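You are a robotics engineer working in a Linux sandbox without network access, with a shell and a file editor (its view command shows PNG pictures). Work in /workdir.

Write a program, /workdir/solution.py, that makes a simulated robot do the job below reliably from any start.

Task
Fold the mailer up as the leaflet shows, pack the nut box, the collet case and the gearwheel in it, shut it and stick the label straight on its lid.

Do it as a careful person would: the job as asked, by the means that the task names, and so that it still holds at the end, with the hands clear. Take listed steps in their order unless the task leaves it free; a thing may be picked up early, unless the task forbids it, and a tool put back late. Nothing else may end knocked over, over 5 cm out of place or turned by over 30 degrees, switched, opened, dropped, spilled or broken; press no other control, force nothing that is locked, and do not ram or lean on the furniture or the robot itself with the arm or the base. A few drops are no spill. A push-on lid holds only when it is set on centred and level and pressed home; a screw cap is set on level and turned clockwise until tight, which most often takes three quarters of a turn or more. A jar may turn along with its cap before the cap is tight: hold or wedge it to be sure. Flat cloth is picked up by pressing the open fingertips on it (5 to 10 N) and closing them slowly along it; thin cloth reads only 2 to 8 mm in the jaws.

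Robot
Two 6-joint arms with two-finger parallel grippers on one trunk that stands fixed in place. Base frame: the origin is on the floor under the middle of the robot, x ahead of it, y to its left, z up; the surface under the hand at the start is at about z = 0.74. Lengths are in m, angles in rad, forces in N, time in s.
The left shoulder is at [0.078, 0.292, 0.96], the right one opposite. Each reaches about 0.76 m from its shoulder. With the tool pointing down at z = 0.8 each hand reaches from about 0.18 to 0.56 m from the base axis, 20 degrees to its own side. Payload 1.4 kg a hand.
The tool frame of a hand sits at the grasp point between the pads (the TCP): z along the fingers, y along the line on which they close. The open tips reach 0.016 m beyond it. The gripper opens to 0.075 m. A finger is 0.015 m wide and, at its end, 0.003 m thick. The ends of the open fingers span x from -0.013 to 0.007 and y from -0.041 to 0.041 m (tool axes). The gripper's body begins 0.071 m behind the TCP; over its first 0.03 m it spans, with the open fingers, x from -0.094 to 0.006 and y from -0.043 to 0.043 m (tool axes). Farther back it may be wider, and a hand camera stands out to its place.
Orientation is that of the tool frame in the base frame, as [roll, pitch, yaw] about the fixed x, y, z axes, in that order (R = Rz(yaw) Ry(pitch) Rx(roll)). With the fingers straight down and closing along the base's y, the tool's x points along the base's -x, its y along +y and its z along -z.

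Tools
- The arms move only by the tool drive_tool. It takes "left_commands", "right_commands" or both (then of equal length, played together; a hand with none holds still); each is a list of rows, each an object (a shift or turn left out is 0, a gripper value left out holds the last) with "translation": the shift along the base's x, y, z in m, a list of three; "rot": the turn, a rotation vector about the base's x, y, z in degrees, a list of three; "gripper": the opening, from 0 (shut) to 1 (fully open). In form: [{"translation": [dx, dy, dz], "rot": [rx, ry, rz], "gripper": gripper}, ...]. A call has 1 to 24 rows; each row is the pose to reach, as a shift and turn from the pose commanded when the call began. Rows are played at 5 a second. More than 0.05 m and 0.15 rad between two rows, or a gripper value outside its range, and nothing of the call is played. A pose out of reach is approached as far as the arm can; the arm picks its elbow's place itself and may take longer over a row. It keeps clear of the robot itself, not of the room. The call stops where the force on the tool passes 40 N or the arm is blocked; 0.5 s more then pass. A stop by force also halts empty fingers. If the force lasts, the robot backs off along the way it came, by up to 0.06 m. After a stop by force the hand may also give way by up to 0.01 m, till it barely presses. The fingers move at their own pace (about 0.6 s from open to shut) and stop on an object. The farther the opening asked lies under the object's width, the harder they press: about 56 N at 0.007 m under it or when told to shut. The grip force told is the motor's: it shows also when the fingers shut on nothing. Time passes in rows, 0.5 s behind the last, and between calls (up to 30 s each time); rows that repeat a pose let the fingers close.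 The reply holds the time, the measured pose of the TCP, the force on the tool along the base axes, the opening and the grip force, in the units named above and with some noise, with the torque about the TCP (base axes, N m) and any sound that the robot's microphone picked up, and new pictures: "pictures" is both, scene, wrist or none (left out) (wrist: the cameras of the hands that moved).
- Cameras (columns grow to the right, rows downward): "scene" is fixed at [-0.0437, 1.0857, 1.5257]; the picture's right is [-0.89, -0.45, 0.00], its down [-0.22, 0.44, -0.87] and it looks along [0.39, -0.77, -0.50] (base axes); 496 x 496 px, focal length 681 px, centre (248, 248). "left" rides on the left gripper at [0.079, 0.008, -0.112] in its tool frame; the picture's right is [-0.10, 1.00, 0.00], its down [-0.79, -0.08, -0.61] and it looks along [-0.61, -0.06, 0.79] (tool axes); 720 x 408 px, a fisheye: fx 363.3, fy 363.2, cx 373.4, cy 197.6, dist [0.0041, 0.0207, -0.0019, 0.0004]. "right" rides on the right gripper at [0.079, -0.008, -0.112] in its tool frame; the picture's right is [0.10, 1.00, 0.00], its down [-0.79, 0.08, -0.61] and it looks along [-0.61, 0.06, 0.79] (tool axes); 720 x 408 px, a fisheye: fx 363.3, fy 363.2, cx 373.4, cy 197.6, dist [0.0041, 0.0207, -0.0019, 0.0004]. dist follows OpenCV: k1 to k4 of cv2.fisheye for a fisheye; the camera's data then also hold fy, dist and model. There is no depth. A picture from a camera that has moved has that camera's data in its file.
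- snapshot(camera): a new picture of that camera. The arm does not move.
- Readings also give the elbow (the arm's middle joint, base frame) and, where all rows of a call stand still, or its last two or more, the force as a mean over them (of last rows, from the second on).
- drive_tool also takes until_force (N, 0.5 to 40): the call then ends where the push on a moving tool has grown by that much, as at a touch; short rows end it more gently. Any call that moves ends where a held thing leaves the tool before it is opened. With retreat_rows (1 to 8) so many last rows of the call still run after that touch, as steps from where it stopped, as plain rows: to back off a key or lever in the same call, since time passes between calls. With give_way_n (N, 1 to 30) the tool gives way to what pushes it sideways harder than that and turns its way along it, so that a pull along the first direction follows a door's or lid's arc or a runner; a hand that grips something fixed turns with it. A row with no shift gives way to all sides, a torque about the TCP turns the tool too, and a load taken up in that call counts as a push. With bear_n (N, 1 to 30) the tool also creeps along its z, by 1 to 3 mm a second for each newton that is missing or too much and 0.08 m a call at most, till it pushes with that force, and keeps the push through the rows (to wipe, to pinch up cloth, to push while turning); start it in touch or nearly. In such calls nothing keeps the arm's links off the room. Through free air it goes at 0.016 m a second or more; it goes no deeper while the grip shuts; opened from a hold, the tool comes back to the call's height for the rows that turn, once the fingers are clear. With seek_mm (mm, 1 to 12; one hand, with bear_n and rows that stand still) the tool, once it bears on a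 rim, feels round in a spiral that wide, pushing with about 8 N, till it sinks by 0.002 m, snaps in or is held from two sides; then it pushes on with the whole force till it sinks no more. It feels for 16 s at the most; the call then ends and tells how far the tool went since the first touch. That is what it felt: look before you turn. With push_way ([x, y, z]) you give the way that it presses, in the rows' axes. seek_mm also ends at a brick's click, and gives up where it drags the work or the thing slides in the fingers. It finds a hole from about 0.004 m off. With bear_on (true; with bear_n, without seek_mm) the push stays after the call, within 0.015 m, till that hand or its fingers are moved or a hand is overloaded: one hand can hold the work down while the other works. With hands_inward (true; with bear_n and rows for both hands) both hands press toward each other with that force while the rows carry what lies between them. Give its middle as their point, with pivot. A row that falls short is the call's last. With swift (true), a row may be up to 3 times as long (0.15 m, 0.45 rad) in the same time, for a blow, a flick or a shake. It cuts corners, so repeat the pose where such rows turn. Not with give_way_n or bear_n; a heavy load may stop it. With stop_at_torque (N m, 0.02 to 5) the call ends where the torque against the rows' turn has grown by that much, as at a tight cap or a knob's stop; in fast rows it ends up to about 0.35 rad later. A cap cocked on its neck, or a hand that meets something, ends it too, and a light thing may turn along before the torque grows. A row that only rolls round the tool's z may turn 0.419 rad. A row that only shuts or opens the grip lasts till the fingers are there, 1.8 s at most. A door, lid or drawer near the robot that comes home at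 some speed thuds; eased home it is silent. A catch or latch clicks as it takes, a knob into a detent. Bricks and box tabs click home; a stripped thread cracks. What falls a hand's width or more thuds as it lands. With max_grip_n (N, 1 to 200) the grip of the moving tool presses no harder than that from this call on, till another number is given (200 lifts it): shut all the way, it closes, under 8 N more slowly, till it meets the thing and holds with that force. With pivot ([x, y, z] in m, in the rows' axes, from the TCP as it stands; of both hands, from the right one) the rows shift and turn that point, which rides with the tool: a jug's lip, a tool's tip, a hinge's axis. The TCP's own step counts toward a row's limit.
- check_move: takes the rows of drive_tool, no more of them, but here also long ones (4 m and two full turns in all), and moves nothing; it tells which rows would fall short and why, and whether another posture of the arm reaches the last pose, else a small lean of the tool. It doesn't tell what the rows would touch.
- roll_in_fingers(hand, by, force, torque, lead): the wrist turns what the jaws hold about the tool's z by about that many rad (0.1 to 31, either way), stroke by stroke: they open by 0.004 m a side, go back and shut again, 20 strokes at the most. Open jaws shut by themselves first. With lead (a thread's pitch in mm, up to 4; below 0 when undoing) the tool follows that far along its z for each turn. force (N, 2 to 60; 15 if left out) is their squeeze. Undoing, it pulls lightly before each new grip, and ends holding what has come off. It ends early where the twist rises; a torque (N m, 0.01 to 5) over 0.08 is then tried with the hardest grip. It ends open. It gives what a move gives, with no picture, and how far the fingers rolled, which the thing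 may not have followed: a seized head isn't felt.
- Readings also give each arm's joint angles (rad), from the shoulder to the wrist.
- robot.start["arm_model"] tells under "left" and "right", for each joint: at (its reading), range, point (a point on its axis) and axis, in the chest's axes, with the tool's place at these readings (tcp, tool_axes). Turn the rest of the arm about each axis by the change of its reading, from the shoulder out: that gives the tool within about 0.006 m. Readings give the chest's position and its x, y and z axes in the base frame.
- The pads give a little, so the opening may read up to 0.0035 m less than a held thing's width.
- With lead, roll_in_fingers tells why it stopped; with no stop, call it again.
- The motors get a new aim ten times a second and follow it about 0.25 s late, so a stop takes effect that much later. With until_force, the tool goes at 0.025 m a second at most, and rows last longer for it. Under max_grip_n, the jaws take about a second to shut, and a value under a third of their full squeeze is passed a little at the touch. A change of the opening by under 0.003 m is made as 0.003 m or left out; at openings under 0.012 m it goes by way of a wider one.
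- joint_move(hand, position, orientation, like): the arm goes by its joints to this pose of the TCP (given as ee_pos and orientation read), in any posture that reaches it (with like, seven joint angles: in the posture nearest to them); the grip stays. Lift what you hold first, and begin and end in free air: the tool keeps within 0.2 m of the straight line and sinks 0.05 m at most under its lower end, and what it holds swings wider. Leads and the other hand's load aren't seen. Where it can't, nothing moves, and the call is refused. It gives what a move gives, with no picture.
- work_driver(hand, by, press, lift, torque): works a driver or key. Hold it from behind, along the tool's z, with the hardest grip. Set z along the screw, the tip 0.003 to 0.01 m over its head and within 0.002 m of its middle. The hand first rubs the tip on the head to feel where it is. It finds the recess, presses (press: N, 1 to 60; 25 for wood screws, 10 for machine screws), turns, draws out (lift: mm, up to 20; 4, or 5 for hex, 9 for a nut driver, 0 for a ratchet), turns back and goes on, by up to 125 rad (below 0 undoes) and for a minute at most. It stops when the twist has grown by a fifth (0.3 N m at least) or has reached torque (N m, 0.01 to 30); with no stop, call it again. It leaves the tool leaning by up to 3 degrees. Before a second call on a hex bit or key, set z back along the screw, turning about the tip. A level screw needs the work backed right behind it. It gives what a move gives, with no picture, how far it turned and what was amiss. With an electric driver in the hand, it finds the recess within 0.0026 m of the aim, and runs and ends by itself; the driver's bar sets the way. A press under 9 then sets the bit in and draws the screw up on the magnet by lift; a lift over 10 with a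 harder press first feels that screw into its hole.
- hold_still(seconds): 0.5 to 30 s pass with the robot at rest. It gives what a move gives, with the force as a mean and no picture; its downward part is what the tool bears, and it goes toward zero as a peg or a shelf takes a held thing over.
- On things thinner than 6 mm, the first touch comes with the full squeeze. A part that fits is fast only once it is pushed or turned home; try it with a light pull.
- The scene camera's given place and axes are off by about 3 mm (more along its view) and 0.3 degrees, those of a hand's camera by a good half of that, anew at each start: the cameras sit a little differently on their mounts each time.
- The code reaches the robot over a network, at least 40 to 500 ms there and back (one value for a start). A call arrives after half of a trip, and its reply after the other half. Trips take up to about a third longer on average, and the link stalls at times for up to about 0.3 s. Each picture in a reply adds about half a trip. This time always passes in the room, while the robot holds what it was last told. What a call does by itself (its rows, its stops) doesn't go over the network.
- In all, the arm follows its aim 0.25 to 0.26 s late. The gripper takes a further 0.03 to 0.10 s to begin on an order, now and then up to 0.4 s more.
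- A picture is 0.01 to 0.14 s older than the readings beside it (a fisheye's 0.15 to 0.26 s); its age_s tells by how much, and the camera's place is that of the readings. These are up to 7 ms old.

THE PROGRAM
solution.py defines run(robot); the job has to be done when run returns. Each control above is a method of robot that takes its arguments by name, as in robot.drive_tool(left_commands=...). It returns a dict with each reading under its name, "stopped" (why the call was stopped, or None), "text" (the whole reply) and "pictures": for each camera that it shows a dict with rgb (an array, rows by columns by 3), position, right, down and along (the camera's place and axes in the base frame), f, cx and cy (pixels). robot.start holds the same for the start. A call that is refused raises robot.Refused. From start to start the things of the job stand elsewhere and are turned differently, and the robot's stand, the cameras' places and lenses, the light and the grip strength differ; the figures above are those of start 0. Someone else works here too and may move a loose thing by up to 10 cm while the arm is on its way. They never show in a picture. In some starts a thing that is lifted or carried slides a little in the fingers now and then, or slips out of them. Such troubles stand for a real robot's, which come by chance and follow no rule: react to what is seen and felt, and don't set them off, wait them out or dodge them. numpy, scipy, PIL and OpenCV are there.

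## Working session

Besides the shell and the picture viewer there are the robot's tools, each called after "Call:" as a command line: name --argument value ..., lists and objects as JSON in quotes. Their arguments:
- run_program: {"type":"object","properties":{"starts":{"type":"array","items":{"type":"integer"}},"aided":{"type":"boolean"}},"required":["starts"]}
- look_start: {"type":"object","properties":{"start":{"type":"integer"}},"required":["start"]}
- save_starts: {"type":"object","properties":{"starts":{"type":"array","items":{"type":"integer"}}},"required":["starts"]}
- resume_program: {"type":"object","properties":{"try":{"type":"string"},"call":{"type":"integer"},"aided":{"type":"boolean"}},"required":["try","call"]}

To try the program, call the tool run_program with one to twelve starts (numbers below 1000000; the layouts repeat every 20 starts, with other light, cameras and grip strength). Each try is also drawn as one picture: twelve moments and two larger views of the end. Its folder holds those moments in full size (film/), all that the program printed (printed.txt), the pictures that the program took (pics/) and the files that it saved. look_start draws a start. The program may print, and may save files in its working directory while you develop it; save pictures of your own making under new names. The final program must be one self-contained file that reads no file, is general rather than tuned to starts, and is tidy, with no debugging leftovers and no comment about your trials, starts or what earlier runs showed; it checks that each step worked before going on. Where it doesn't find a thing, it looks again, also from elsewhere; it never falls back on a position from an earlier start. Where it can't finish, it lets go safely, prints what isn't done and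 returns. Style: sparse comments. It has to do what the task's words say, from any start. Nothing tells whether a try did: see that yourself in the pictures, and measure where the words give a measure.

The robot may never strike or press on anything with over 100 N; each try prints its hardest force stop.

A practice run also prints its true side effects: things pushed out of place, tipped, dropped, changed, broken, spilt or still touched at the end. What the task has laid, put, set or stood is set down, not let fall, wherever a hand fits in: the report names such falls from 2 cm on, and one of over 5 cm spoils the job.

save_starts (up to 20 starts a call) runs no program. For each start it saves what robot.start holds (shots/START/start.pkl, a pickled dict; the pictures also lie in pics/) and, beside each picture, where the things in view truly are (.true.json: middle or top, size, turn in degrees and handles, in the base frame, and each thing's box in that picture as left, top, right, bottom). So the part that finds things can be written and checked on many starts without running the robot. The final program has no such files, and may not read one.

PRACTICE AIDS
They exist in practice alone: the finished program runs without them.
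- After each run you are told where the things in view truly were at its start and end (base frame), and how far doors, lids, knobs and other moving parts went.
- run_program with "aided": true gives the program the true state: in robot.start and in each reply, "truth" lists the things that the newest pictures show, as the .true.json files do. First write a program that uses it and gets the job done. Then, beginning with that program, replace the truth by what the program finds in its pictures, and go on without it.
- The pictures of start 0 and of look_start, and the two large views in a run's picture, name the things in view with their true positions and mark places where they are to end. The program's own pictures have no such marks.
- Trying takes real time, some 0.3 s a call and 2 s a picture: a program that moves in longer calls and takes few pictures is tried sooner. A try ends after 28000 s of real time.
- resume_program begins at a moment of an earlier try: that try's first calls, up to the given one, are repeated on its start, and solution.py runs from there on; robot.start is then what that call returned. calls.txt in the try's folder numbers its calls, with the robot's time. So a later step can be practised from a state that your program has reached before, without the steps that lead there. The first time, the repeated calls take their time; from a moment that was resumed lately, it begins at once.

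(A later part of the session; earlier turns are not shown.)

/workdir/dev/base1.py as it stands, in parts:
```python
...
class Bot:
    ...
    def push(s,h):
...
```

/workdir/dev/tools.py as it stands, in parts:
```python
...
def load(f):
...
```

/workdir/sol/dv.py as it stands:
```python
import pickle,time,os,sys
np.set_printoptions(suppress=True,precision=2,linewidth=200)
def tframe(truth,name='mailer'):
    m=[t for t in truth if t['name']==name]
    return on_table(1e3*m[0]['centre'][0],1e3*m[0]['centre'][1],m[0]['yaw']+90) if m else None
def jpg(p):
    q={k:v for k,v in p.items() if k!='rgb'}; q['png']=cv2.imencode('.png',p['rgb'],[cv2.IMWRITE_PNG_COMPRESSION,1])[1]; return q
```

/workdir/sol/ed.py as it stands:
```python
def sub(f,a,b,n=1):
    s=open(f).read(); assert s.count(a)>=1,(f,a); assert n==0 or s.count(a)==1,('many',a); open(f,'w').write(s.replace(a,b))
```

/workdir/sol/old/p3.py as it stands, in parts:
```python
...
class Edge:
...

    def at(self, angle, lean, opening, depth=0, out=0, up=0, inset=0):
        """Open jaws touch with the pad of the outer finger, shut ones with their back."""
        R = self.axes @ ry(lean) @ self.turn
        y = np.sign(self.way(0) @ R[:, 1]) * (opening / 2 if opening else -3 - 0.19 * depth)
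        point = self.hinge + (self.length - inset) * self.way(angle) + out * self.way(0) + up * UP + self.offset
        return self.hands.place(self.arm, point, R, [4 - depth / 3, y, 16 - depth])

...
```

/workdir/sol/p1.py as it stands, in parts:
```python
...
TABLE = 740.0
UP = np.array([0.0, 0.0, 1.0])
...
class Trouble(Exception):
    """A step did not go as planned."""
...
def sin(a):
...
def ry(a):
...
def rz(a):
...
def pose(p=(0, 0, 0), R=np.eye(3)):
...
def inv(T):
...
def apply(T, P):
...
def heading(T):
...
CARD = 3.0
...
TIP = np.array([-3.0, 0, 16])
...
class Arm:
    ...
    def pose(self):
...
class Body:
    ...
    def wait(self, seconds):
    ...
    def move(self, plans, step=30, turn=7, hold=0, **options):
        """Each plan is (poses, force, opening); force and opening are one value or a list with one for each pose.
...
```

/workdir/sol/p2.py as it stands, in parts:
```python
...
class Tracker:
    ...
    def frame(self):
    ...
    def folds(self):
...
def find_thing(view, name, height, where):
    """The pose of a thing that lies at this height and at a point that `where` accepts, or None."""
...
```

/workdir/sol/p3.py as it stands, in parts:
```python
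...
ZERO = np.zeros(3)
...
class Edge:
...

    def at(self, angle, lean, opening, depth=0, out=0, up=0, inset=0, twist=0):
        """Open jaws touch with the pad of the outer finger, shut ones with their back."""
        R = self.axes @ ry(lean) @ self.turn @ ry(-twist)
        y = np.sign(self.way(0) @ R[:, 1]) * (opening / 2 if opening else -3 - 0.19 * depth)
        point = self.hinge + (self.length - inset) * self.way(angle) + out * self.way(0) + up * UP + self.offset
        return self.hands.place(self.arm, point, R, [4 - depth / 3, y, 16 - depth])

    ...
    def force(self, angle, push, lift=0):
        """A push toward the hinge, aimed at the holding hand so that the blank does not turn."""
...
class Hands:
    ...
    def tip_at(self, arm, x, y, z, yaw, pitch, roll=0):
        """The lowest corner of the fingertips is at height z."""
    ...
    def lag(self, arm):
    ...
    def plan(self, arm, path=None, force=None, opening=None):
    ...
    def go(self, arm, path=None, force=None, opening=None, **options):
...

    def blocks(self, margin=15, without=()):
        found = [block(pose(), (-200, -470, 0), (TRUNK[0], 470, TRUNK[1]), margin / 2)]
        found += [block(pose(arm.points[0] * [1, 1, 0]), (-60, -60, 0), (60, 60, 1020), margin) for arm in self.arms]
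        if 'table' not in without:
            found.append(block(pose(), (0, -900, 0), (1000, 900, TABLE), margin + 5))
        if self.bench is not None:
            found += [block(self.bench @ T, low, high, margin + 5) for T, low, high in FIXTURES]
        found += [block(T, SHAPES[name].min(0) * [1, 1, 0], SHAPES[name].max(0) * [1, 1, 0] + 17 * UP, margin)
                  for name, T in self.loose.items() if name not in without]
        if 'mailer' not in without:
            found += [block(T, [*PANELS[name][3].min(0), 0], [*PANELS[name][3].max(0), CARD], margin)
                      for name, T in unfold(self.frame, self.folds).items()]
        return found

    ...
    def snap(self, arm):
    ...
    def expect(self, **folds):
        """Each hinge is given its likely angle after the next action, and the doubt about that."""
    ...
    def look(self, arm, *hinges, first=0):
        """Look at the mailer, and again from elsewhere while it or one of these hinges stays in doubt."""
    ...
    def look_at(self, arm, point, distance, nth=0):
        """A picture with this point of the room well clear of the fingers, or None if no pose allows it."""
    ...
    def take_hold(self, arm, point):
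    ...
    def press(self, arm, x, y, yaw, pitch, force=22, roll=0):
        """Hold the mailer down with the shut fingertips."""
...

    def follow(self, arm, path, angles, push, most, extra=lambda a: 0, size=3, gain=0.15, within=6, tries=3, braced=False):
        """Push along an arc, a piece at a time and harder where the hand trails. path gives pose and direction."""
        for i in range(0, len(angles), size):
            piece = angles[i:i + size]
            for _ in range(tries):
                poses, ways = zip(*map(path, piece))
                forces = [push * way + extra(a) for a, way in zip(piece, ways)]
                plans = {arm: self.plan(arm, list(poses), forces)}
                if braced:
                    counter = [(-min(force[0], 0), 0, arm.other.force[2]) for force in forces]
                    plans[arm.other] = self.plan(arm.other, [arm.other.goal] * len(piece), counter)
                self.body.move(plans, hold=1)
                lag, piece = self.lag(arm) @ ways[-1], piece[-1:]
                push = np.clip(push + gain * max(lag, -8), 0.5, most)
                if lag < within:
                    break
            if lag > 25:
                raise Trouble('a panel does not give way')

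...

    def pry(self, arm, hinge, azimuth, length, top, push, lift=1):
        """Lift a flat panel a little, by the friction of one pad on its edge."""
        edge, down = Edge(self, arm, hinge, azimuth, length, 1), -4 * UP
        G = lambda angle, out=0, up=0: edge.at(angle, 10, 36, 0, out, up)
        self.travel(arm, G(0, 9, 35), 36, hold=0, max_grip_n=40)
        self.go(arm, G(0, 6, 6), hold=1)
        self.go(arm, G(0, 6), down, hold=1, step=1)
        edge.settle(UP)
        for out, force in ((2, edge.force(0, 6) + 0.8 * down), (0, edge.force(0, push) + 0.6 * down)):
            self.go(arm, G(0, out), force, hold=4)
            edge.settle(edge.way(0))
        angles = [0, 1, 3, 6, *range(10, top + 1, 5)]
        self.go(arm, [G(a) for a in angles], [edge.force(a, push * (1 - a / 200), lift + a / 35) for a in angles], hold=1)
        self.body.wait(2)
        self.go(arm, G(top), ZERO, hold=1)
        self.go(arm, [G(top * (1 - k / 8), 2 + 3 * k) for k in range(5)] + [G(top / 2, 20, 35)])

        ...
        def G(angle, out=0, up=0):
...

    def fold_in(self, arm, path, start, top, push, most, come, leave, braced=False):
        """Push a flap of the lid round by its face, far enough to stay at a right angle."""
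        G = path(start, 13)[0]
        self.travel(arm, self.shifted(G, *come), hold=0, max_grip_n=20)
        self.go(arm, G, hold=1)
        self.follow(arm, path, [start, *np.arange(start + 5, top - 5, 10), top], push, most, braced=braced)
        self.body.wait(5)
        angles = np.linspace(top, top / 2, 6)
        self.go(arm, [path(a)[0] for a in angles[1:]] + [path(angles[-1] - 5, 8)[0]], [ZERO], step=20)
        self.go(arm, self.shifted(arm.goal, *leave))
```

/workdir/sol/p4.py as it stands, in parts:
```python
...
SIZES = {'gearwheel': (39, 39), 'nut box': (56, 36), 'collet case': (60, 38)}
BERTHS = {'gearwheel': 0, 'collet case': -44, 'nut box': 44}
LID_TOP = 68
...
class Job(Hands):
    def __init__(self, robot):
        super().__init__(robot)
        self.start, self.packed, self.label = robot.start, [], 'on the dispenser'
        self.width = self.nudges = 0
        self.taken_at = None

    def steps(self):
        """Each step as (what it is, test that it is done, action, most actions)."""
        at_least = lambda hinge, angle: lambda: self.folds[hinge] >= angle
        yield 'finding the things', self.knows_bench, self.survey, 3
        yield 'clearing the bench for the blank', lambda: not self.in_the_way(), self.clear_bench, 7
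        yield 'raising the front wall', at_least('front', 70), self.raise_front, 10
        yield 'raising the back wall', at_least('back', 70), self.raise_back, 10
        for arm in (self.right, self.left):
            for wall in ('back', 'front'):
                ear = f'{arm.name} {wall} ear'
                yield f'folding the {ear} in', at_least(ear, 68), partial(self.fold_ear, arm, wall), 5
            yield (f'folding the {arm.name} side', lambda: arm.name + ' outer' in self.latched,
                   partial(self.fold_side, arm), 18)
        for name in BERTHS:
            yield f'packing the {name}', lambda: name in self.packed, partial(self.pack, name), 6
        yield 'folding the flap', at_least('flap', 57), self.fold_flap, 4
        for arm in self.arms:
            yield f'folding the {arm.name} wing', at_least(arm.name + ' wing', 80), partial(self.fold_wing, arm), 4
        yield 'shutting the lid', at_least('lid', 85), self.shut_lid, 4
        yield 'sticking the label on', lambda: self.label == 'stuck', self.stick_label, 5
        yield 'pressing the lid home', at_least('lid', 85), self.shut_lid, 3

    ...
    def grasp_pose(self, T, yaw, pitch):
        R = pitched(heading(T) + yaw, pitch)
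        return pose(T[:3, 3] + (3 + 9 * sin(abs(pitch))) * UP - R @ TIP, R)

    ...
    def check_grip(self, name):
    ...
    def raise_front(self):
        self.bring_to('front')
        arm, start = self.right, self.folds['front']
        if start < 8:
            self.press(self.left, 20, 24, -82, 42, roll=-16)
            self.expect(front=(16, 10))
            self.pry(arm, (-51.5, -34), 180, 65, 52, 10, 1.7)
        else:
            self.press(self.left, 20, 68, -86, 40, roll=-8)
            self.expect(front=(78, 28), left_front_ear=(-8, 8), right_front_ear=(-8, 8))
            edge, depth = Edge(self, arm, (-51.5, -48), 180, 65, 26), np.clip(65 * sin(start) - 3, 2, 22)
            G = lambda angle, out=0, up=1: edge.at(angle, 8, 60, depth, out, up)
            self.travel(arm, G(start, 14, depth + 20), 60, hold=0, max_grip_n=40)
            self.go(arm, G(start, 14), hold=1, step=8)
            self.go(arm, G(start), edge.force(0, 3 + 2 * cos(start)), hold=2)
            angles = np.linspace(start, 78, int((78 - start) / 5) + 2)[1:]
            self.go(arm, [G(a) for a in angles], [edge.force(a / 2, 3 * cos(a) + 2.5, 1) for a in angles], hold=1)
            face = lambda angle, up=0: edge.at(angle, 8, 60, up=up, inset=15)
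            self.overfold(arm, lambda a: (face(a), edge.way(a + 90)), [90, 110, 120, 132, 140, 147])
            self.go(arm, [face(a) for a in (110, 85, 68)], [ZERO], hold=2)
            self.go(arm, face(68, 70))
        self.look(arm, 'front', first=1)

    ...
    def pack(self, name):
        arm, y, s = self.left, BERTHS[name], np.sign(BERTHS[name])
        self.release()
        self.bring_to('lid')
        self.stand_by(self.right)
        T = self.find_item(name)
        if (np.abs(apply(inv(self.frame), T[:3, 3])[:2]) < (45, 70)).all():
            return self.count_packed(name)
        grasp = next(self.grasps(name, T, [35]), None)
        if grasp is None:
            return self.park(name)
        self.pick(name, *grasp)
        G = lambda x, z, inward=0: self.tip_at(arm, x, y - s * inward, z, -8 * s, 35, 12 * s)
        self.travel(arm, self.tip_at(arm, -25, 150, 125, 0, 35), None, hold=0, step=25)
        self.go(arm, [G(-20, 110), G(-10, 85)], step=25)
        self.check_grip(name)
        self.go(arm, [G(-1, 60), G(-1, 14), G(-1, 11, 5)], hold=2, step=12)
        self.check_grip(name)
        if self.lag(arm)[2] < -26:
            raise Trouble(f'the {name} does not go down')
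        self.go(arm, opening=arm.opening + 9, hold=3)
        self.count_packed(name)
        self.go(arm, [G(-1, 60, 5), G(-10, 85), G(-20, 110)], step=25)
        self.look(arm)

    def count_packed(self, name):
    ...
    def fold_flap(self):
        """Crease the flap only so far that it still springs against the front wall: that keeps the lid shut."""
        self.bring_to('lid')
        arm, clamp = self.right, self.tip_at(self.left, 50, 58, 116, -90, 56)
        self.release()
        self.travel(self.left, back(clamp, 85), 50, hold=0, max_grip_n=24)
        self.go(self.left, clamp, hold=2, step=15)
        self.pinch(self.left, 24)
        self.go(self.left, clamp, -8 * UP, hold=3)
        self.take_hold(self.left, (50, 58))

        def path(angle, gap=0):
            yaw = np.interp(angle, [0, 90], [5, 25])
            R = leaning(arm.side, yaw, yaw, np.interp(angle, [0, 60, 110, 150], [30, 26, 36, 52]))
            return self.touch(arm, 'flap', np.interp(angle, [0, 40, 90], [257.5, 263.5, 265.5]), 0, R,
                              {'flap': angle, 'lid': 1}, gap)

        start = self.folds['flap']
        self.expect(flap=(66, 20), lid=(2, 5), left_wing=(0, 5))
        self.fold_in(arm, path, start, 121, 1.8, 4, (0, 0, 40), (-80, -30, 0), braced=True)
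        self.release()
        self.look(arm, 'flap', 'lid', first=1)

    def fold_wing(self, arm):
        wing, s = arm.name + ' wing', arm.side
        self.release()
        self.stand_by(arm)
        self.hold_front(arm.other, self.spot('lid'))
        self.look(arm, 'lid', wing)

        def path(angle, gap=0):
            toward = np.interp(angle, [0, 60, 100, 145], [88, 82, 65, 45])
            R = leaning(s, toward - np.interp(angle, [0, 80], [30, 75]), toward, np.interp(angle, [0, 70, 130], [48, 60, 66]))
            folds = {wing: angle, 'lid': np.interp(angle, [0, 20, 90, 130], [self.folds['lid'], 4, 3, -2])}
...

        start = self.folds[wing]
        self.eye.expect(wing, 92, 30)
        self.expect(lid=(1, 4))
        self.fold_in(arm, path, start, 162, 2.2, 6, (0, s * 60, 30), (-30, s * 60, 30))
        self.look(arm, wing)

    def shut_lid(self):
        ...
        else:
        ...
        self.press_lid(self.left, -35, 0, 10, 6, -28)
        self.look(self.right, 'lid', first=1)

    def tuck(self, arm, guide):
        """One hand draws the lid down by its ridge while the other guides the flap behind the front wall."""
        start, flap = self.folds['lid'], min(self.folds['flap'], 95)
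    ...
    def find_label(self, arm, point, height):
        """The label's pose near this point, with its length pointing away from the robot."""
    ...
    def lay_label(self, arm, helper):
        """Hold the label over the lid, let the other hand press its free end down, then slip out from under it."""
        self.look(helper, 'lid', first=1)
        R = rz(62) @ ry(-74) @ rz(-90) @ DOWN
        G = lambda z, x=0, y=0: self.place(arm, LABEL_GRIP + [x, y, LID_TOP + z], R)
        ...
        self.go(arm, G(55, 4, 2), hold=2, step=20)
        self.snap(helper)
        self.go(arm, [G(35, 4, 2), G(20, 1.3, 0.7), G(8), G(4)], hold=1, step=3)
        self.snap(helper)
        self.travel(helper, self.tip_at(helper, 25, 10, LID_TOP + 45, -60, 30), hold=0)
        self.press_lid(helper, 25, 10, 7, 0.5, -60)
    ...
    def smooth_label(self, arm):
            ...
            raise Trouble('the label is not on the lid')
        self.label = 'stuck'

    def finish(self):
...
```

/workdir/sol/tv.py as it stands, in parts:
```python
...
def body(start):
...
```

```bash
cd /workdir/sol; sed -n '/^class Body/,/def intrusion/p' p1.py; sed -n '/def command_for/,/^class Body/p' p1.py
```

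```text
class Body:
    """Plays paths of true tool poses, with forces, on the two arms."""

    def __init__(self, robot):
        self.robot = robot
        self.left, self.right = self.arms = Arm('left', robot.start), Arm('right', robot.start)
        self.left.other, self.right.other = self.right, self.left
        self.clicks = 0

    def call(self, tool, **arguments):
        try:
            reply = getattr(self.robot, tool)(**arguments)
        except self.robot.Refused as refusal:
            raise Trouble(str(refusal)) from None
        if 'left_ee_pos' in reply:
            for arm in self.arms:
                arm.read(reply)
        self.clicks += bool(re.search(r'heard.*click', reply['text']))
        return reply

    def wait(self, seconds):
        self.call('hold_still', seconds=seconds)

    def move(self, plans, step=30, turn=7, hold=0, **options):
        """Each plan is (poses, force, opening); force and opening are one value or a list with one for each pose.

        A single force is reached gradually, at the end of the move.
        """
        ways = {arm: [arm.goal] + plan[0] for arm, plan in plans.items()}
        marks = []
        for i in range(len(next(iter(ways.values()))) - 1):
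            n = max(row_count(way[i], way[i + 1], step, turn) for way in ways.values())
            marks += [(i, k / n) for k in range(1, n + 1)]
        marks += marks[-1:] * hold
        rows, last = [], {arm: arm.command for arm in plans}
        q, start = {arm: arm.q for arm in plans}, {arm: arm.force for arm in plans}
        for k, (i, u) in enumerate(marks):
            row = {}
            for arm, (_, force, opening) in plans.items():
                listed = lambda v: v[min(max(i - 1, 0), len(v) - 1)] * (1 - u) + v[min(i, len(v) - 1)] * u
                if np.ndim(force) == 2:
                    arm.force = listed(force)
                elif force is not None:
                    arm.force = start[arm] + (force - start[arm]) * (k + 1) / len(marks)
                arm.goal = between(ways[arm][i], ways[arm][i + 1], u)
                command, q[arm] = arm.command_for(arm.goal, q[arm], arm.force)
                row[arm] = command, listed(opening) if np.ndim(opening) else opening
            rows += self.rows_to(last, row, 45, 8)
            last = {arm: row[arm][0] for arm in plans}
        self.play(rows, options)

    @staticmethod
    def rows_to(poses, row, step, turn):
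        n = max(row_count(poses[arm], row[arm][0], step, turn) for arm in row)
        return [{arm: (between(poses[arm], T, k / n), opening) for arm, (T, opening) in row.items()}
                for k in range(1, n + 1)]

    def play(self, rows, options, tries=4):
        while rows:
            commands = {}
            for arm in rows[0]:
                commands[arm.name + '_commands'] = listed = []
                for T, opening in (row[arm] for row in rows[:24]):
                    listed.append({'translation': ((T[:3, 3] - arm.command[:3, 3]) / 1e3).tolist(),
                                   'rot': np.degrees(logr(T[:3, :3] @ arm.command[:3, :3].T)).tolist()})
                    if opening is not None:
                        listed[-1]['gripper'] = float(np.clip(opening / 75, 0, 1))
                arm.command = T
            reply = self.call('drive_tool', **commands, **options)
            why = reply['stopped'] or ''
            if 'left the tool' in why and tries:
                idle = {arm: (arm.command, None) for arm in self.arms}
                rows = [{**idle, **row} for row in rows[int(re.findall(r'\d+', why)[0]) - 1:]]
                for arm in self.arms:
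                    arm.command, arm.in_step = arm.reading, False
                rows[:1] = self.rows_to({arm: arm.command for arm in self.arms}, rows[0], 20, 4)
                tries -= 1
                continue
            short = re.search(r'^(left|right) hand.*', reply['text'], re.M)
            if why or short:
                for arm in self.arms:
                    arm.forget()
                raise Trouble(why or short[0])
            rows = rows[24:]

    def get_in_step(self, arm):
        """In free air, make the robot's aim exactly the one that is kept here."""
        if not arm.in_step:
            like = np.zeros(7)
            like[JOINTS] = arm.q
            with suppress(Trouble):
                self.call('joint_move', hand=arm.name, position=(arm.command[:3, 3] / 1e3).tolist(), like=like.tolist(),
                          orientation=Rotation.from_matrix(arm.command[:3, :3]).as_euler('xyz').tolist())
                arm.in_step = True

    def intrusion(self, arm, Q, opening, blocks):
    def command_for(self, G, q, force):
        """The pose to ask for, so that the soft arm truly is at G while it pushes with this force."""
        G = inv(self.shoulder()) @ G
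        for _ in range(4):
            q, miss = self.ik(G, q)
            if miss > 15:
                raise Trouble(f'a pose is out of reach of the {self.name} hand')
            bend = self.jacobian(q)[1].T @ np.r_[force, self.torque] / STIFFNESS
            asked = np.clip(q - self.offsets(q) + bend, *(self.limits + [-0.06, 0.06]).T)
            centres, radii = self.spheres([q, asked], 50)
            beyond = centres[..., ::2] - TRUNK
            depth = (radii + 4 - np.linalg.norm(np.maximum(beyond, 0), axis=2) - np.minimum(beyond.max(2), 0)).max()
            if depth < 0.5:
                break
            point, R = apply(G, self.contact), ry(min(depth / 2, 6))  # lean away from the trunk
            G = pose(point - R @ point, R) @ G
        return self.fk(asked), q

    def spheres(self, Q, opening):
        """Centres and radii of spheres that fill the hand and the forearm, for each posture."""
        points, _, T = self.chain(Q)
        hand = np.vstack(hand_parts(opening))
        centres = hand[:, :3] @ T[:, :3, :3].transpose(0, 2, 1) + T[:, None, :3, 3]
        u = np.array([0, 0.3, 0.6, 0.9])[:, None]
        return (np.concatenate([centres, points[:, 3:4] * (1 - u) + points[:, 2:3] * u], 1),
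                np.r_[hand[:, 3], [48] * len(u)])


def block(frame, low, high, margin):
    low, high = np.array(low, float), np.array(high, float)
    return frame @ pose((low + high) / 2), (high - low) / 2, margin


class Body:
```

```bash
cd /workdir/sol; export OMP_NUM_THREADS=1 OPENBLAS_NUM_THREADS=1; mkdir -p old/a && cp p?.py old/a/ && cat > e2.py <<'EOF'
from ed import sub
sub('p3.py',"inset=0, twist=0):","inset=0):")
sub('p3.py'," @ self.turn @ ry(-twist)"," @ self.turn")
sub('p3.py','''    def blocks(self, margin=15''','''    def push(self, arm, path, force, brace, **options):
        """Move with a force, while the holding hand pushes back with this share of it."""
        plans = {arm: self.plan(arm, path, force)}
        if brace:
            counter = np.array(force) * [-brace, -brace, 0] + arm.other.force[2] * UP
            plans[arm.other] = self.plan(arm.other, [arm.other.goal] * len(path), counter)
        self.body.move(plans, **options)

    def blocks(self, margin=15''')
sub('p3.py','''                forces = [push * way + extra(a) for a, way in zip(piece, ways)]
                plans = {arm: self.plan(arm, list(poses), forces)}
                if braced:
                    counter = [(-min(force[0], 0), 0, arm.other.force[2]) for force in forces]
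                    plans[arm.other] = self.plan(arm.other, [arm.other.goal] * len(piece), counter)
                self.body.move(plans, hold=1)
''','''                self.push(arm, list(poses), [push * way + extra(a) for a, way in zip(piece, ways)], brace, hold=1)
''')
sub('p3.py',"tries=3, braced=False):","tries=3, brace=0):")
sub('p3.py',"leave, braced=False):","leave, brace=0):")
sub('p3.py',"most, braced=braced)","most, brace=brace)")
sub('p4.py',"braced=True)","brace=1)")
sub('p3.py',"top, push, lift=1):","top, push, lift=1, brace=0):")
sub('p3.py',"            self.go(arm, G(0, out), force, hold=4)\n","            self.push(arm, [G(0, out)], force, brace, hold=4)\n")
sub('p3.py',"""        self.go(arm, [G(a) for a in angles], [edge.force(a, push * (1 - a / 200), lift + a / 35) for a in angles], hold=1)
        self.body.wait(2)
        self.go(arm, G(top), ZERO, hold=1)
""","""        forces = [edge.force(a, push * (1 - a / 200), lift + a / 35) for a in angles]
        self.push(arm, [G(a) for a in angles], forces, brace, hold=1)
        self.body.wait(2)
        self.push(arm, [G(top)], ZERO, brace, hold=1)
""")
sub('p4.py',"self.press(self.left, 20, 24, -82, 42, roll=-16)","self.press(self.left, 20, 24, -82, 42, roll=-28)")
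sub('p4.py',"180, 65, 52, 10, 1.7)","180, 65, 42, 12.5, 1.7, 0.4)")
# flap, wings
sub('p4.py',"self.tip_at(self.left, 50, 58, 116, -90, 56)","self.tip_at(self.left, 50, 61, 112, -90, 64)")
sub('p4.py',"self.take_hold(self.left, (50, 58))","self.take_hold(self.left, (50, 61))")
sub('p4.py',"start, 162, 2.2, 6,","start, 155, 2.2, 6,")
# packing
sub('p4.py',"BERTHS = {'gearwheel': 0, 'collet case': -44, 'nut box': 44}","BERTHS = {'nut box': (26, 0), 'collet case': (-25, 0), 'gearwheel': (22, 17)}")
sub('p4.py',"return pose(T[:3, 3] + (3 + 9 * sin(abs(pitch))) * UP - R @ TIP, R)",
"tip = T[:3, 3] + rz(heading(T) + yaw) @ [7 * sin(pitch), 0, 2 + 7 * sin(abs(pitch))]\n        return pose(tip - R @ TIP, R)")
sub('p4.py',"arm, y, s = self.left, BERTHS[name], np.sign(BERTHS[name])","arm, (y, floor) = self.left, BERTHS[name]")
sub('p4.py',"""        G = lambda x, z, inward=0: self.tip_at(arm, x, y - s * inward, z, -8 * s, 35, 12 * s)
""","""        G = lambda x, z: self.tip_at(arm, x, y, z, 0, 35, y / 5)
""")
sub('p4.py',"""        self.go(arm, [G(-20, 110), G(-10, 85)], step=25)
        self.check_grip(name)
        self.go(arm, [G(-1, 60), G(-1, 14), G(-1, 11, 5)], hold=2, step=12)
        self.check_grip(name)
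        if self.lag(arm)[2] < -26:
            raise Trouble(f'the {name} does not go down')
        self.go(arm, opening=arm.opening + 9, hold=3)
        self.count_packed(name)
        self.go(arm, [G(-1, 60, 5), G(-10, 85), G(-20, 110)], step=25)
        self.look(arm)
""","""        self.go(arm, [G(-10, 110), G(2, 85)], step=25)
        self.check_grip(name)
        self.go(arm, [G(8, 60), G(8, floor + 14), G(8, floor + 4)], hold=2, step=12)
        self.check_grip(name)
        if self.lag(arm)[2] < -26:
            raise Trouble(f'the {name} does not go down')
        held = arm.opening
        self.go(arm, opening=held + 13, hold=3)
        if arm.opening < held + 4:
            raise Trouble('the fingers have no room to open')
        self.count_packed(name)
        self.go(arm, [G(8, 60), G(2, 85), G(-10, 110)], step=25)
        view = self.look_at(arm, self.frame[:3, 3], 240)
        if view is not None:
            find_thing(view, name, TABLE + CARD + floor, self.is_inside)
        self.look(arm)

    def is_inside(self, point):
        return (np.abs(apply(inv(self.frame), point)[:2]) < (45, 70)).all()
""")
sub('p4.py',"if (np.abs(apply(inv(self.frame), T[:3, 3])[:2]) < (45, 70)).all():","if self.is_inside(T[:3, 3]):")
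# lid
sub('p4.py',"        self.taken_at = None\n\n    def steps","        self.taken_at, self.shut = None, False\n\n    def steps")
sub('p4.py',"yield 'shutting the lid', at_least('lid', 85), self.shut_lid, 4","yield 'shutting the lid', lambda: self.shut, self.shut_lid, 4")
sub('p4.py',"yield 'pressing the lid home', at_least('lid', 85), self.shut_lid, 3","yield 'pressing the lid home', lambda: self.shut, self.shut_lid, 3")
sub('p4.py',"""        self.look(self.right, 'lid', first=1)

    def tuck""","""        self.look(self.right, 'lid', first=1)
        self.shut = self.folds['lid'] > 76

    def tuck""")
sub('p4.py',"""        self.look(helper, 'lid', first=1)
        R = rz(62)""","""        self.expect(lid=(90, 1.5))
        self.look(helper, first=1)
        R = rz(62)""")
sub('p4.py',"""        self.snap(helper)
        self.go(arm, [G(35, 4, 2), G(20, 1.3, 0.7), G(8), G(4)], hold=1, step=3)
        self.snap(helper)
""","""        self.find_label(helper, self.frame[:3, 3], TABLE + LID_TOP + 37)
        self.go(arm, [G(35, 4, 2), G(20, 1.3, 0.7), G(8), G(4)], hold=1, step=3)
""")
sub('p4.py',"""        self.label = 'stuck'
""","""        self.label, self.shut = 'stuck', False
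""")
EOF
python3 e2.py && time python3 dry.py 2 7 17 6 8 13
```

```text
7 cc lx 0.46 calls 653 t 1804; 2 ccp lx 0.46 calls 704 t 1958; 17 cc lx 0.46 calls 678 t 1876; 6 c lx 0.61 calls 630 t 1743; 8 cc lx 0.51 calls 653 t 1799; 13  lx 0.56 calls 635 t 1741; clear_bench.park.pick l leaflet 8:11
clear_bench.park.set_down l item 2:2 7:3 17:2 6:9 8:4
clear_bench.park.set_down l leaflet 7:9 8:9
fold_ear r dev5 13:-15
fold_ear.bring_to.release r dev5 2:-10
fold_ear.hold_for r dev2 7:-7 17:-6
fold_side.pry r label 2:9 7:9 17:9
fold_side.swing r label 2:10 7:10 17:10
fold_side.swing.push r label 2:10 7:10 17:10
fold_wing.fold_in.travel r dev3 2:-6
pack l dev2 2:-7
pack.bring_to.hold_front r dev5 2:-6
pack.park.set_down l item 2:9
raise_back.lift_back r dev3 2:-9 13:-9
raise_back.lift_back r disp 2:8 7:8 17:8
raise_back.lift_back.pinch r disp 2:9 7:9 17:9
raise_back.pry r disp 2:11 7:11 17:11 8:11
raise_front.bring_to.slide l dev2 17:-6
raise_front.bring_to.slide l dev5 2:-10
raise_front.bring_to.slide l slab 13:2
raise_front.bring_to.slide r label 2:11
raise_front.press l leaflet 2:5 7:7 17:5
raise_front.press.release l leaflet 2:5 7:7 17:5
raise_front.pry.push l CMD 7:7 17:10 6:13
raise_front.pry.push l leaflet 2:5 7:7 17:5
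raise_front.pry.push r CMD 7:6 17:9 6:13
shut_lid.tuck l CMD 2:8 7:6 17:8 6:7 8:7 13:8
shut_lid.tuck r CMD 2:9 7:7 17:9 6:7 8:8 13:9
stick_label.peel_label.travel r dev3 13:-5
stick_label.smooth_label.press_lid l dev2 2:-6
real	1m3.621s
user	2m4.308s
sys	0m1.086s
```

```bash
cd /workdir/sol; export OMP_NUM_THREADS=1 OPENBLAS_NUM_THREADS=1; cp p4.py p4.keep; t(){ cp p4.keep p4.py; python3 - <<EOF
from ed import sub
sub('p4.py',"self.press(self.left, 20, 24, -82, 42, roll=-28)","self.press(self.left, $1)")
sub('p4.py',"(-51.5, -34), 180","(-51.5, $2), 180")
EOF
echo; echo "== $1 | $2"; STOP=front ONLY='raise_front.pr' python3 dry.py 2 7 17 6 8 13 | sed 's/.*t [0-9]*; //'; }; t "20, 24, -82, 42, roll=-20" -42; t "20, 24, -82, 50, roll=-20" -42; t "24, 18, -90, 50, roll=-16" -44;  t "22, 24, -82, 56, roll=-18" -38; cp p4.keep p4.py
```

```text
== 20, 24, -82, 42, roll=-20 | -42
raise_front.pry.push l CMD 2:13 7:6 17:11 6:10 13:11
raise_front.pry.push r CMD 2:9 7:6 17:6 6:12 13:12

== 20, 24, -82, 50, roll=-20 | -42
raise_front.pry.push r CMD 7:14

== 24, 18, -90, 50, roll=-16 | -44
raise_front.press l leaflet 2:5 7:6 17:5
raise_front.press.release l leaflet 2:5 7:6 17:5
raise_front.pry.push l leaflet 2:5 7:6 17:5
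raise_front.pry.push r CMD 7:13

== 22, 24, -82, 56, roll=-18 | -38
raise_front.press l table 2:-16 7:-16 17:-16 6:-16 8:-16 13:-16
raise_front.press.release l table 2:-16 7:-16 17:-16 6:-16 8:-16 13:-16
raise_front.pry.push l table 2:-16 7:-16 17:-16 6:-16 8:-16 13:-16
```

```bash
cd /workdir/sol; export OMP_NUM_THREADS=1 OPENBLAS_NUM_THREADS=1; t(){ cp p4.keep p4.py; python3 - <<EOF
from ed import sub
sub('p4.py',"self.press(self.left, 20, 24, -82, 42, roll=-28)","self.press(self.left, $1)")
sub('p4.py',"(-51.5, -34), 180","(-51.5, $2), 180")
EOF
echo; echo "== $1 | $2"; STOP=front ONLY='raise_front.pr' python3 dry.py 2 7 17 6 8 13 | sed 's/.*t [0-9]*; //'; }; t "20, 24, -80, 45, roll=-24" -42; t "20, 30, -80, 45, roll=-22" -42; t "24, 24, -80, 45, roll=-22" -46;  t "24, 24, -82, 45, roll=-22" -38; cp p4.keep p4.py; grep -n "meet" -r /workdir/runs/110_start8/calls.txt | head -3
```

```text
== 20, 24, -80, 45, roll=-24 | -42
raise_front.pry.push l CMD 7:12
raise_front.pry.push r CMD 7:11

== 20, 30, -80, 45, roll=-22 | -42
raise_front.pry.push l CMD 7:13
raise_front.pry.push r CMD 7:12

== 24, 24, -80, 45, roll=-22 | -46
raise_front.pry.push r CMD 7:12

== 24, 24, -82, 45, roll=-22 | -38
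raise_front.pry.push l CMD 7:11
raise_front.pry.push r CMD 7:11
```

```bash
cd /workdir/sol; export OMP_NUM_THREADS=1 OPENBLAS_NUM_THREADS=1; python3 - <<EOF
from ed import sub
sub('p4.py',"self.press(self.left, 20, 24, -82, 42, roll=-28)","self.press(self.left, 22, 24, -80, 45, roll=-23)")
sub('p4.py',"(-51.5, -34), 180","(-51.5, -40), 180")
EOF
./mk LAST=2 FIX=15 cp=110_8:46
```

```text
resume 110_start8 at call 46 raising the front wall
```

Call:
resume_program --try "110_start8" --call 46 --aided true

```text
start 8: the program ran to its end; ended at 2607 s after 901 calls; force stops 1, the hardest at 40 N; side effects: none; picture: runs/115_start8/film.png
truly, at the start (base frame, m): mailer middle [0.376, -0.141, 0.741], turned -81.0 degrees; nut box middle [0.44, 0.167, 0.748], turned -107.0 degrees; mailer inside top [0.38, -0.14, 0.743], turned -81.0 degrees; collet case middle [0.338, 0.378, 0.748], turned -127.0 degrees; gearwheel middle [0.311, 0.197, 0.748], turned -37.0 degrees; label middle [0.51, -0.33, 0.806], turned -90.0 degrees; mailer left inner wall middle [0.346, 0.044, 0.741], turned to -0.0 degrees (shut 90.0, open 0.0); mailer left wall top middle [0.352, 0.009, 0.741], turned to -0.0 degrees (shut 90.0, open 0.0); mailer left outer wall middle [0.357, -0.026, 0.741], turned to -0.0 degrees (shut 90.0, open 0.0); red gear guard middle [0.29, -0.634, 0.765], turned -90.0 degrees; mailer left front ear middle [0.278, -0.053, 0.741], turned to -0.0 degrees (shut 90.0, open 0.0); mailer left back ear middle [0.441, -0.026, 0.741], turned to 0.0 degrees (shut 90.0, open 0.0); motor module middle [0.19, -0.631, 0.766], turned -90.0 degrees; leaflet middle [0.584, 0.255, 0.873], turned -90.0 degrees; mailer right inner wall middle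 [0.405, -0.325, 0.741], turned to -0.0 degrees (shut 90.0, open 0.0); mailer left lid wing middle [0.524, -0.02, 0.741], turned to 0.0 degrees (shut 90.0, open 0.0)
truly, at the end (base frame, m): mailer middle [0.397, -0.111, 0.742], turned -89.0 degrees; nut box middle [0.443, 0.205, 0.748], turned -73.0 degrees; mailer inside top [0.401, -0.111, 0.743], turned -89.0 degrees; collet case middle [0.338, 0.378, 0.748], turned -127.0 degrees; gearwheel middle [0.295, 0.216, 0.748], turned -47.0 degrees; label middle [0.51, -0.33, 0.806], turned -90.0 degrees; mailer left inner wall middle [0.394, 0.076, 0.742], turned to 0.0 degrees (shut 90.0, open 0.0); mailer left wall top middle [0.394, 0.041, 0.741], turned to -0.0 degrees (shut 90.0, open 0.0); mailer left outer wall middle [0.395, 0.005, 0.742], turned to -0.0 degrees (shut 90.0, open 0.0); mailer left front ear middle [0.313, -0.01, 0.742], turned to 0.0 degrees (shut 90.0, open 0.0); mailer left back ear middle [0.478, -0.007, 0.742], turned to 0.0 degrees (shut 90.0, open 0.0); mailer front wall middle [0.314, -0.112, 0.742], turned to 0.0 degrees (shut 90.0, open 0.0); mailer left lid wing middle [0.562, -0.012, 0.742], turned to 0.0 degrees (shut 90.0, open 0.0); mailer back wall middle [0.481, -0.109, 0.742], turned to -0.0 degrees (shut 90.0, open 0.0); mailer right inner wall middle [0.401, -0.297, 0.742], turned to 0.0 degrees (shut 90.0, open 0.0); mailer right wall top middle [0.4, -0.262, 0.742], turned to 0.1 degrees (shut 90.0, open 0.0)
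truly, parts that move: mailer left inner wall turns from 90 (shut) to 0 (open) degrees: -0 at the start, -0 to -0 on the way, 0 at the end; mailer left wall top turns from 90 (shut) to 0 (open) degrees: -0 at the start, -0 to -0 on the way, -0 at the end; mailer left outer wall turns from 90 (shut) to 0 (open) degrees: -0 at the start, -0 to 0.1 on the way, -0 at the end; mailer left front ear turns from 90 (shut) to 0 (open) degrees: -0 at the start, -0.2 to 1 on the way, 0 at the end; mailer left back ear turns from 90 (shut) to 0 (open) degrees: 0 at the start, 0 to 0 on the way, 0 at the end; mailer right inner wall turns from 90 (shut) to 0 (open) degrees: -0 at the start, -0 to -0 on the way, 0 at the end; mailer left lid wing turns from 90 (shut) to 0 (open) degrees: 0 at the start, 0 to 0.1 on the way, 0 at the end; mailer right front ear turns from 90 (shut) to 0 (open) degrees: -0 at the start, -0.8 to 1.3 on the way, 0 at the end
from 110_start8 46
NOT DONE raising the front wall t2606 troubles 10
```

```bash
cd /workdir/sol; export OMP_NUM_THREADS=1 OPENBLAS_NUM_THREADS=1; python3 rp.py 115 a | cut -c1-260 | head -14; python3 t44.py raise_front 115 | head; python3 t44.py raise_front 110 | head -30
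```

```text
== 115_start8 NOT DONE raising the front wall t2606
2@46  !!stopped in row 5 (right ..anded pose is now the measured one @pry:1126.push:954 n57 | 2@72  !!right hand out of reach,..m; short by 0.015 m and 0.017 rad) @pry:1130.push:954 n144 | 2@169  !!right hand out of reach,..m; short by 0.014 m and 0.017 rad) @
1100 57 at (434,-67,1) gauge (-1,-2,-0) (-124,-34,1.3) (-114,-31,2.7) (-112,-31,2.9) (-42,-10,60.4) L (0,-0,-0) -22 moved (1,0,0) [[0.1]]
1100 71 at (435,-67,1) gauge (-0,-2,0) (-125,-35,1.0) (-114,-30,2.0) (-112,-31,2.4) (-99,-31,41.8) L (0,0,-0) -22 moved (1,1,0) [[37.4]]
1101 72 at (371,-115,-1) gauge (6,5,0) (-124,-34,0.9) (-114,-32,2.4) (-111,-31,1.8) (-45,-6,59.7) L (0,-0,-0) -22 moved (0,0,0) [[10.9]]
1102 75 at (362,-163,3) gauge (10,4,1) (-124,-33,1.5) (-116,-33,3.0) (-113,-34,3.6) (-38,-6,64.3) L (0,0,-0) -19 moved (3,0,1) [[0.0]]
1102 89 at (365,-163,4) gauge (10,3,1) (-124,-34,1.6) (-116,-34,2.9) (-113,-35,3.6) (-40,-6,63.5) L (-0,0,-0) -19 moved (0,0,0) [[8.9]]
1103 41 at (411,-57,2) gauge (0,-13,-1) (-124,-34,-0.1) (-113,-30,0.8) (-111,-29,0.6) (-41,-8,60.0) L (0,0,-0) -22 moved (3,1,1) [[0.1]]
1103 55 at (414,-56,3) gauge (1,-12,-1) (-126,-35,0.1) (-112,-29,0.6) (-110,-28,0.4) (-39,-9,59.5) L (0,0,-0) -22 moved (4,2,1) [[0.0]]
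1103 69 at (418,-55,4) gauge (1,-12,-1) (-125,-34,-0.3) (-112,-29,0.1) (-109,-28,0.3) (-44,-12,53.7) L (0,0,-0) -22 moved (1,1,0) [[10.9]]
1105 71 at (343,45,0) gauge (-4,1,-0) (-123,-35,0.4) (-113,-32,1.0) (-111,-31,1.0) (-49,-14,52.8) L (0,-0,0) -22 moved (0,0,0) [[9.1]]
1107 58 at (360,-35,3) gauge (5,1,0) (-125,-34,0.8) (-115,-33,1.7) (-112,-33,2.1) (-50,-9,56.8) L (0,-0,-0) -22 moved (0,0,0) [[7.5]]
1107 72 at (360,-35,3) gauge (4,-0,0) (-125,-33,0.7) (-114,-31,1.7) (-112,-32,2.0) (-73,-24,49.3) L (0,-0,-0) -22 moved (0,0,0) [[68.3]]
1108 55 at (376,-141,9) gauge (-8,-15,-3) (-126,-34,0.5) (-115,-28,0.6) (-109,-28,1.8) (-31,-11,64.2) L (3,1,-0) -18 moved (10,4,3) [[0.6]]
1108 69 at (386,-137,12) gauge (-6,-14,-2) (-127,-34,0.1) (-111,-25,1.0) (-105,-26,0.2) (-26,-12,64.0) L (3,2,-0) -18 moved (12,3,3) [[0.2]]
1108 107 at (378,-112,-2) gauge (-8,-15,-3) (-125,-35,0.6) (-114,-28,1.0) (-113,-27,0.6) (-43,-8,59.6) L (1,0,-0) -21 moved (3,0,1) [[0.1]]
1108 121 at (381,-112,-1) gauge (-7,-15,-2) (-126,-35,0.7) (-114,-28,0.6) (-113,-26,0.4) (-113,-26,0.4) L (0,0,-0) -21 moved (0,0,0) [[-0.0]]
1108 150 at (377,-99,-2) gauge (-7,-15,-3) (-124,-34,0.9) (-115,-29,0.8) (-110,-28,1.3) (-40,-9,59.8) L (2,1,0) -20 moved (13,3,4) [[0.3]]
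1108 233 at (383,-112,-1) gauge (-7,-16,-3) (-126,-35,1.2) (-115,-30,1.1) (-113,-29,0.9) (-41,-8,60.8) L (0,0,-0) -19 moved (6,1,2) [[0.0]]
1108 316 at (383,-111,-2) gauge (-7,-15,-3) (-124,-34,1.3) (-115,-29,1.2) (-114,-28,1.1) (-114,-28,1.1) L (0,0,-0) -19 moved (0,0,0) [[-0.0]]
1108 387 at (376,-106,-2) gauge (-8,-15,-3) (-125,-35,1.6) (-115,-30,1.5) (-115,-29,1.2) (-115,-29,1.2) L (0,0,-0) -18 moved (0,0,0) [[-0.0]]
1108 412 at (372,-91,-3) gauge (-9,-15,-3) (-124,-34,1.5) (-117,-30,1.8) (-111,-29,1.7) (-111,-29,1.7) L (3,2,-0) -18 moved (6,2,1) [[0.3]]
1108 453 at (375,-98,-2) gauge (-8,-14,-3) (-124,-35,1.4) (-115,-30,1.5) (-111,-29,1.3) (-111,-29,1.3) L (2,1,0) -16 moved (5,1,1) [[0.0]]
11010 75 at (359,-2,3) gauge (9,6,1) (-123,-34,1.7) (-113,-33,2.9) (-110,-34,3.7) (-96,-34,44.7) L (0,-0,-0) -22 moved (0,0,0) [[40.3]]
11013 56 at (382,-153,2) gauge (-4,6,0) (-125,-33,0.2) (-116,-30,0.9) (-114,-29,1.0) (-39,-5,63.6) L (0,-0,-0) -20 moved (1,0,1) [[11.6]]
11014 56 at (431,-70,-2) gauge (5,4,1) (-125,-34,0.9) (-114,-33,2.6) (-112,-34,3.2) (-45,-7,55.9) L (0,-0,0) -22 moved (0,0,0) [[5.3]]
11014 70 at (431,-70,-2) gauge (3,4,1) (-125,-34,1.2) (-115,-33,2.2) (-112,-34,2.7) (-86,-30,46.8) L (0,0,-0) -22 moved (0,0,0) [[56.2]]
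11017 57 at (347,-100,2) gauge (-2,5,1) (-124,-35,1.3) (-114,-32,2.4) (-112,-33,2.6) (-44,-5,59.5) L (0,-0,-0) -22 moved (0,0,0) [[3.3]]
11017 71 at (347,-100,2) gauge (-2,5,1) (-123,-34,1.3) (-114,-31,2.6) (-112,-32,2.6) (-90,-31,47.7) L (0,-0,-0) -22 moved (1,0,0) [[50.0]]
11019 40 at (408,-125,-3) gauge (2,6,1) (-126,-35,0.2) (-114,-31,0.8) (-111,-32,1.4) (-43,-6,60.3) L (0,-0,-0) -21 moved (4,0,1) [[5.4]]
11019 54 at (412,-125,-2) gauge (3,6,2) (-126,-34,-0.1) (-112,-29,0.9) (-109,-29,1.3) (-80,-26,47.4) L (0,0,-0) -21 moved (0,0,0) [[65.2]]Traceback (most recent call last):
  File "/workdir/sol/t44.py", line 9, in <module>
    ms=[d for d in C[max(0,i-40):i] if d['truth'] and any(t['name']=='mailer' for t in d['truth'])][-1]; me=[d for d in C[i+3:] if d['truth'] and any(t['name']=='mailer' for t in d['truth'])][0]
       ~~~~~~~~~~~~~~~~~~~~~~~~~~~~~~~~~~~~~~~~~~~~~~~~~~~~~~~~~~~~~~~~~~~~~~~~~~~~~~~~~~~~~~~~~~~~^^^^
IndexError: list index out of range
```

```bash
cd /workdir/sol; export OMP_NUM_THREADS=1 OPENBLAS_NUM_THREADS=1; python3 - <<'EOF'
import pickle
L=pickle.load(open('/workdir/runs/115_start8/log.pkl','rb'))
for a in L['acts']: print(a['n'],a['trouble'])
for c in L['calls']:
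    if c['stopped']: print(c['n'],c['stopped'][:200],c['arms']['r']['felt'],c['arms']['l']['felt'])
EOF
sed -n '57p;144p' /workdir/runs/115_start8/calls.txt | cut -c1-400; cat rp.py | head -60
```

```text
46 stopped in row 5 (right hand): the arm was blocked; the commanded pose is now the measured one @raise_front:1510.pry:1126.push:954 n57
72 right hand out of reach, approached as far as the arm can: row 1 (row 1: the arm would meet the other arm; short by 0.015 m and 0.017 rad) @raise_front:1510.pry:1130.push:954 n144
169 right hand out of reach, approached as far as the arm can: row 1 (row 1: the arm would meet the other arm; short by 0.014 m and 0.017 rad) @raise_front:1510.pry:1130.push:954 n241
269 right hand out of reach, approached as far as the arm can: row 1 (row 1: the arm would meet the other arm; short by 0.012 m and 0.017 rad) @raise_front:1510.pry:1130.push:954 n341
369 stopped in row 5 (right hand): the force on the tool passed its limit at 40 N (the readings are from after the stop); the commanded pose is now the me @raise_front:1510.pry:1126.push:954 n440
455 right hand out of reach, approached as far as the arm can: row 1 (row 1: the arm would meet the other arm; short by 0.009 m and 0.017 rad) @raise_front:1510.pry:1130.push:954 n527
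554 right hand out of reach, approached as far as the arm can: row 1 (row 1: the arm would meet the other arm; short by 0.01 m and 0.017 rad) @raise_front:1510.pry:1130.push:954 n626
647 right hand out of reach, approached as far as the arm can: row 1 (row 1: the arm would meet the other arm; short by 0.009 m and 0.017 rad) @raise_front:1510.pry:1130.push:954 n719
747 right hand out of reach, approached as far as the arm can: row 1 (row 1: the arm would meet the other arm; short by 0.008 m and 0.017 rad) @raise_front:1510.pry:1130.push:954 n819
847 right hand out of reach, approached as far as the arm can: row 1 (row 1: the arm would meet the other arm; short by 0.007 m and 0.017 rad) @raise_front:1510.pry:1130.push:954 n919
57 stopped in row 5 (right hand): the arm was blocked; the commanded pose is now the measured one [-0.9, 0.4, 0.2] [-0.1, 0.9, 0.6]
440 stopped in row 5 (right hand): the force on the tool passed its limit at 40 N (the readings are from after the stop); the commanded pose is now the measured one [0.1, 0.2, 0.3] [-1.2, 0.9, 1.0]
629 stopped in row 2 (left hand): the arm was blocked (hand on something outside); the commanded pose is now the measured one [0.2, -1.0, 0.6] [-1.0, 0.8, 1.2]
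57 153.6 s drive_tool
144 409.2 s drive_tool
# rp.py RUNGLOB [a|s|c N0 N1|f]: actions / sees / calls / finds
import sys,pickle,glob,os
exec(open('/workdir/sol/p1.py').read()); np.set_printoptions(suppress=True,precision=1,linewidth=200)
def sh(h): return h.replace('left ','L').replace('right ','R').replace('front ear','fe').replace('back ear','be').replace('outer','o').replace('inner','i').replace('wing','w').replace('top','t')
def logs(pat):
    for f in sorted(glob.glob(f'/workdir/runs/{pat.replace("_","_start") if "start" not in pat else pat}{"" if "_" in pat else "_*"}/log.pkl'),key=lambda f:(f.split('/')[-2].split('_')[0],int(f.split('start')[-1].split('/')[0].split('_')[0])%20)): yield f.split('/')[-2],pickle.load(open(f,'rb'))
def short(t):
    a,b=t.rsplit(' @',1); b=b.split(' '); return a[:24]+('..'+a[-34:] if len(a)>60 else a[24:])+' @'+'.'.join(b[0].split('.')[-2:])+' '+b[-1]
def v(x): return '('+','.join('%.0f'%a for a in x)+')'
def seeline(e):
    d='' if e['TF'] is None else v([*(e['frame']-e['TF'])[:2,3],heading(e['frame'])-heading(e['TF'])])
    return f"n{e['n']}{e['arm'][0]}{'' if e['ok'] else ' FAIL'} {e['fit']:.2f} {d} "+' '.join(f"{sh(h)} {e['folds'][h]:.0f}/{t:.0f}" for h,t in e['tf'].items() if abs(e['folds'][h]-t)>5)
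def changes(L):
    cur={}; out=[]
    for i,a in enumerate(L['acts']):
        n1=L['acts'][i+1]['n'] if i+1<len(L['acts']) else 1e9; old=dict(cur); peak={}
        for c in L['calls']:
            if a['n']<c['n']<=n1 and c['truth']:
                for t in c['truth']:
                    k=NAMES.get(t['name'][7:])
                    if k and 'now' in t: cur[k]=t['now']; peak[k]=max(peak.get(k,-9),t['now'])
        out.append((a,n1,' '.join(f"{sh(k)}{x:.0f}"+(f"^{peak[k]:.0f}" if peak.get(k,-99)>x+8 else '') for k,x in cur.items() if abs(x-old.get(k,0))>4 or peak.get(k,-99)>max(x,old.get(k,0))+8)))
    return out
NAMES={'front wall':'front','back wall':'back','lid':'lid','tuck flap':'flap'}
for _w in('left','right'): NAMES.update({f'{_w} {a}':f'{_w} {b}' for a,b in(('front ear',)*2,('back ear',)*2,('outer wall','outer'),('wall top','top'),('inner wall','inner'),('lid wing','wing'))})
if __name__=='__main__':
  mode=(sys.argv[2:] or ['a'])[0]; n0,n1=map(int,sys.argv[3:5]) if sys.argv[3:] else (0,99999)
  for name,L in logs(sys.argv[1]):
    print('==',name,L.get('end','')[-300:],'t%.0f'%L['calls'][-1]['t'])
    if mode=='a':
        print(' | '.join(f"{a['step']}@{a['n']} {ch}"+(" !!"+short(a["trouble"]) if a['trouble'] else '') for a,_,ch in changes(L) if n0<=a['step']<=n1))
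    if mode in'sS':
        o=[seeline(e) for e in L['sees'] if n0<=e['n']<=n1 and (mode=='S' or not e['ok'] or any(abs(e['folds'][h]-t)>7 for h,t in e['tf'].items()))]; print(len(L['sees']),'; '.join(o))
    if mode=='f':
        print('; '.join(f"n{e['n']} {e['name'][:3]} "+('none' if e['T'] is None else 'untrue'+v(e['T'][:2,3]) if e['true'] is None else v([*(e['T']-e['true'])[:2,3],(heading(e['T'])-heading(e['true'])+90)%180-90][:2 if e['name'][0]=='g' else 3])) for e in L['finds'] if n0<=e['n']<=n1 and (e['T'] is not None or e['true'] is not None)))
    if mode=='c':
        for c in L['calls']:
            if n0<=c['n']<=n1:
                o=f"{c['n']} {c['t']:.0f} {'.'.join(c['where'][-2:])} {c['tool'][:4] if c['tool']!='drive_tool' else ''}"; R=c['frame'][:3,:3]
                for h in c['moved']:
                    a=c['arms'][h]; g=apply(a['goal'],a['contact']); o+=f" {h}{v(apply(inv(c['frame']),g))} lag{v((g-apply(a['pose'],a['contact']))@R)} z{apply(a['pose'],a['contact'])[2]-740:.1f} f{v(a['force']@R)} o{a['opening']:.0f}"
                tf={NAMES[t['name'][7:]]:t['now'] for t in c['truth'] or [] if t['name'][7:] in NAMES and 'now' in t}
                m=[t for t in c['truth'] or [] if t['name']=='mailer']
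                if m: o+=' M'+v([1e3*m[0]['centre'][0]-c['frame'][0,3],1e3*m[0]['centre'][1]-c['frame'][1,3],m[0]['yaw']+90-heading(c['frame']),m[0].get('tilt',0)])
                print(o,' '.join(f'{sh(k)}{x:.0f}' for k,x in tf.items() if abs(x)>3 and abs(x-90)>2.5),c['stopped'] or '',*c['heard'])
```

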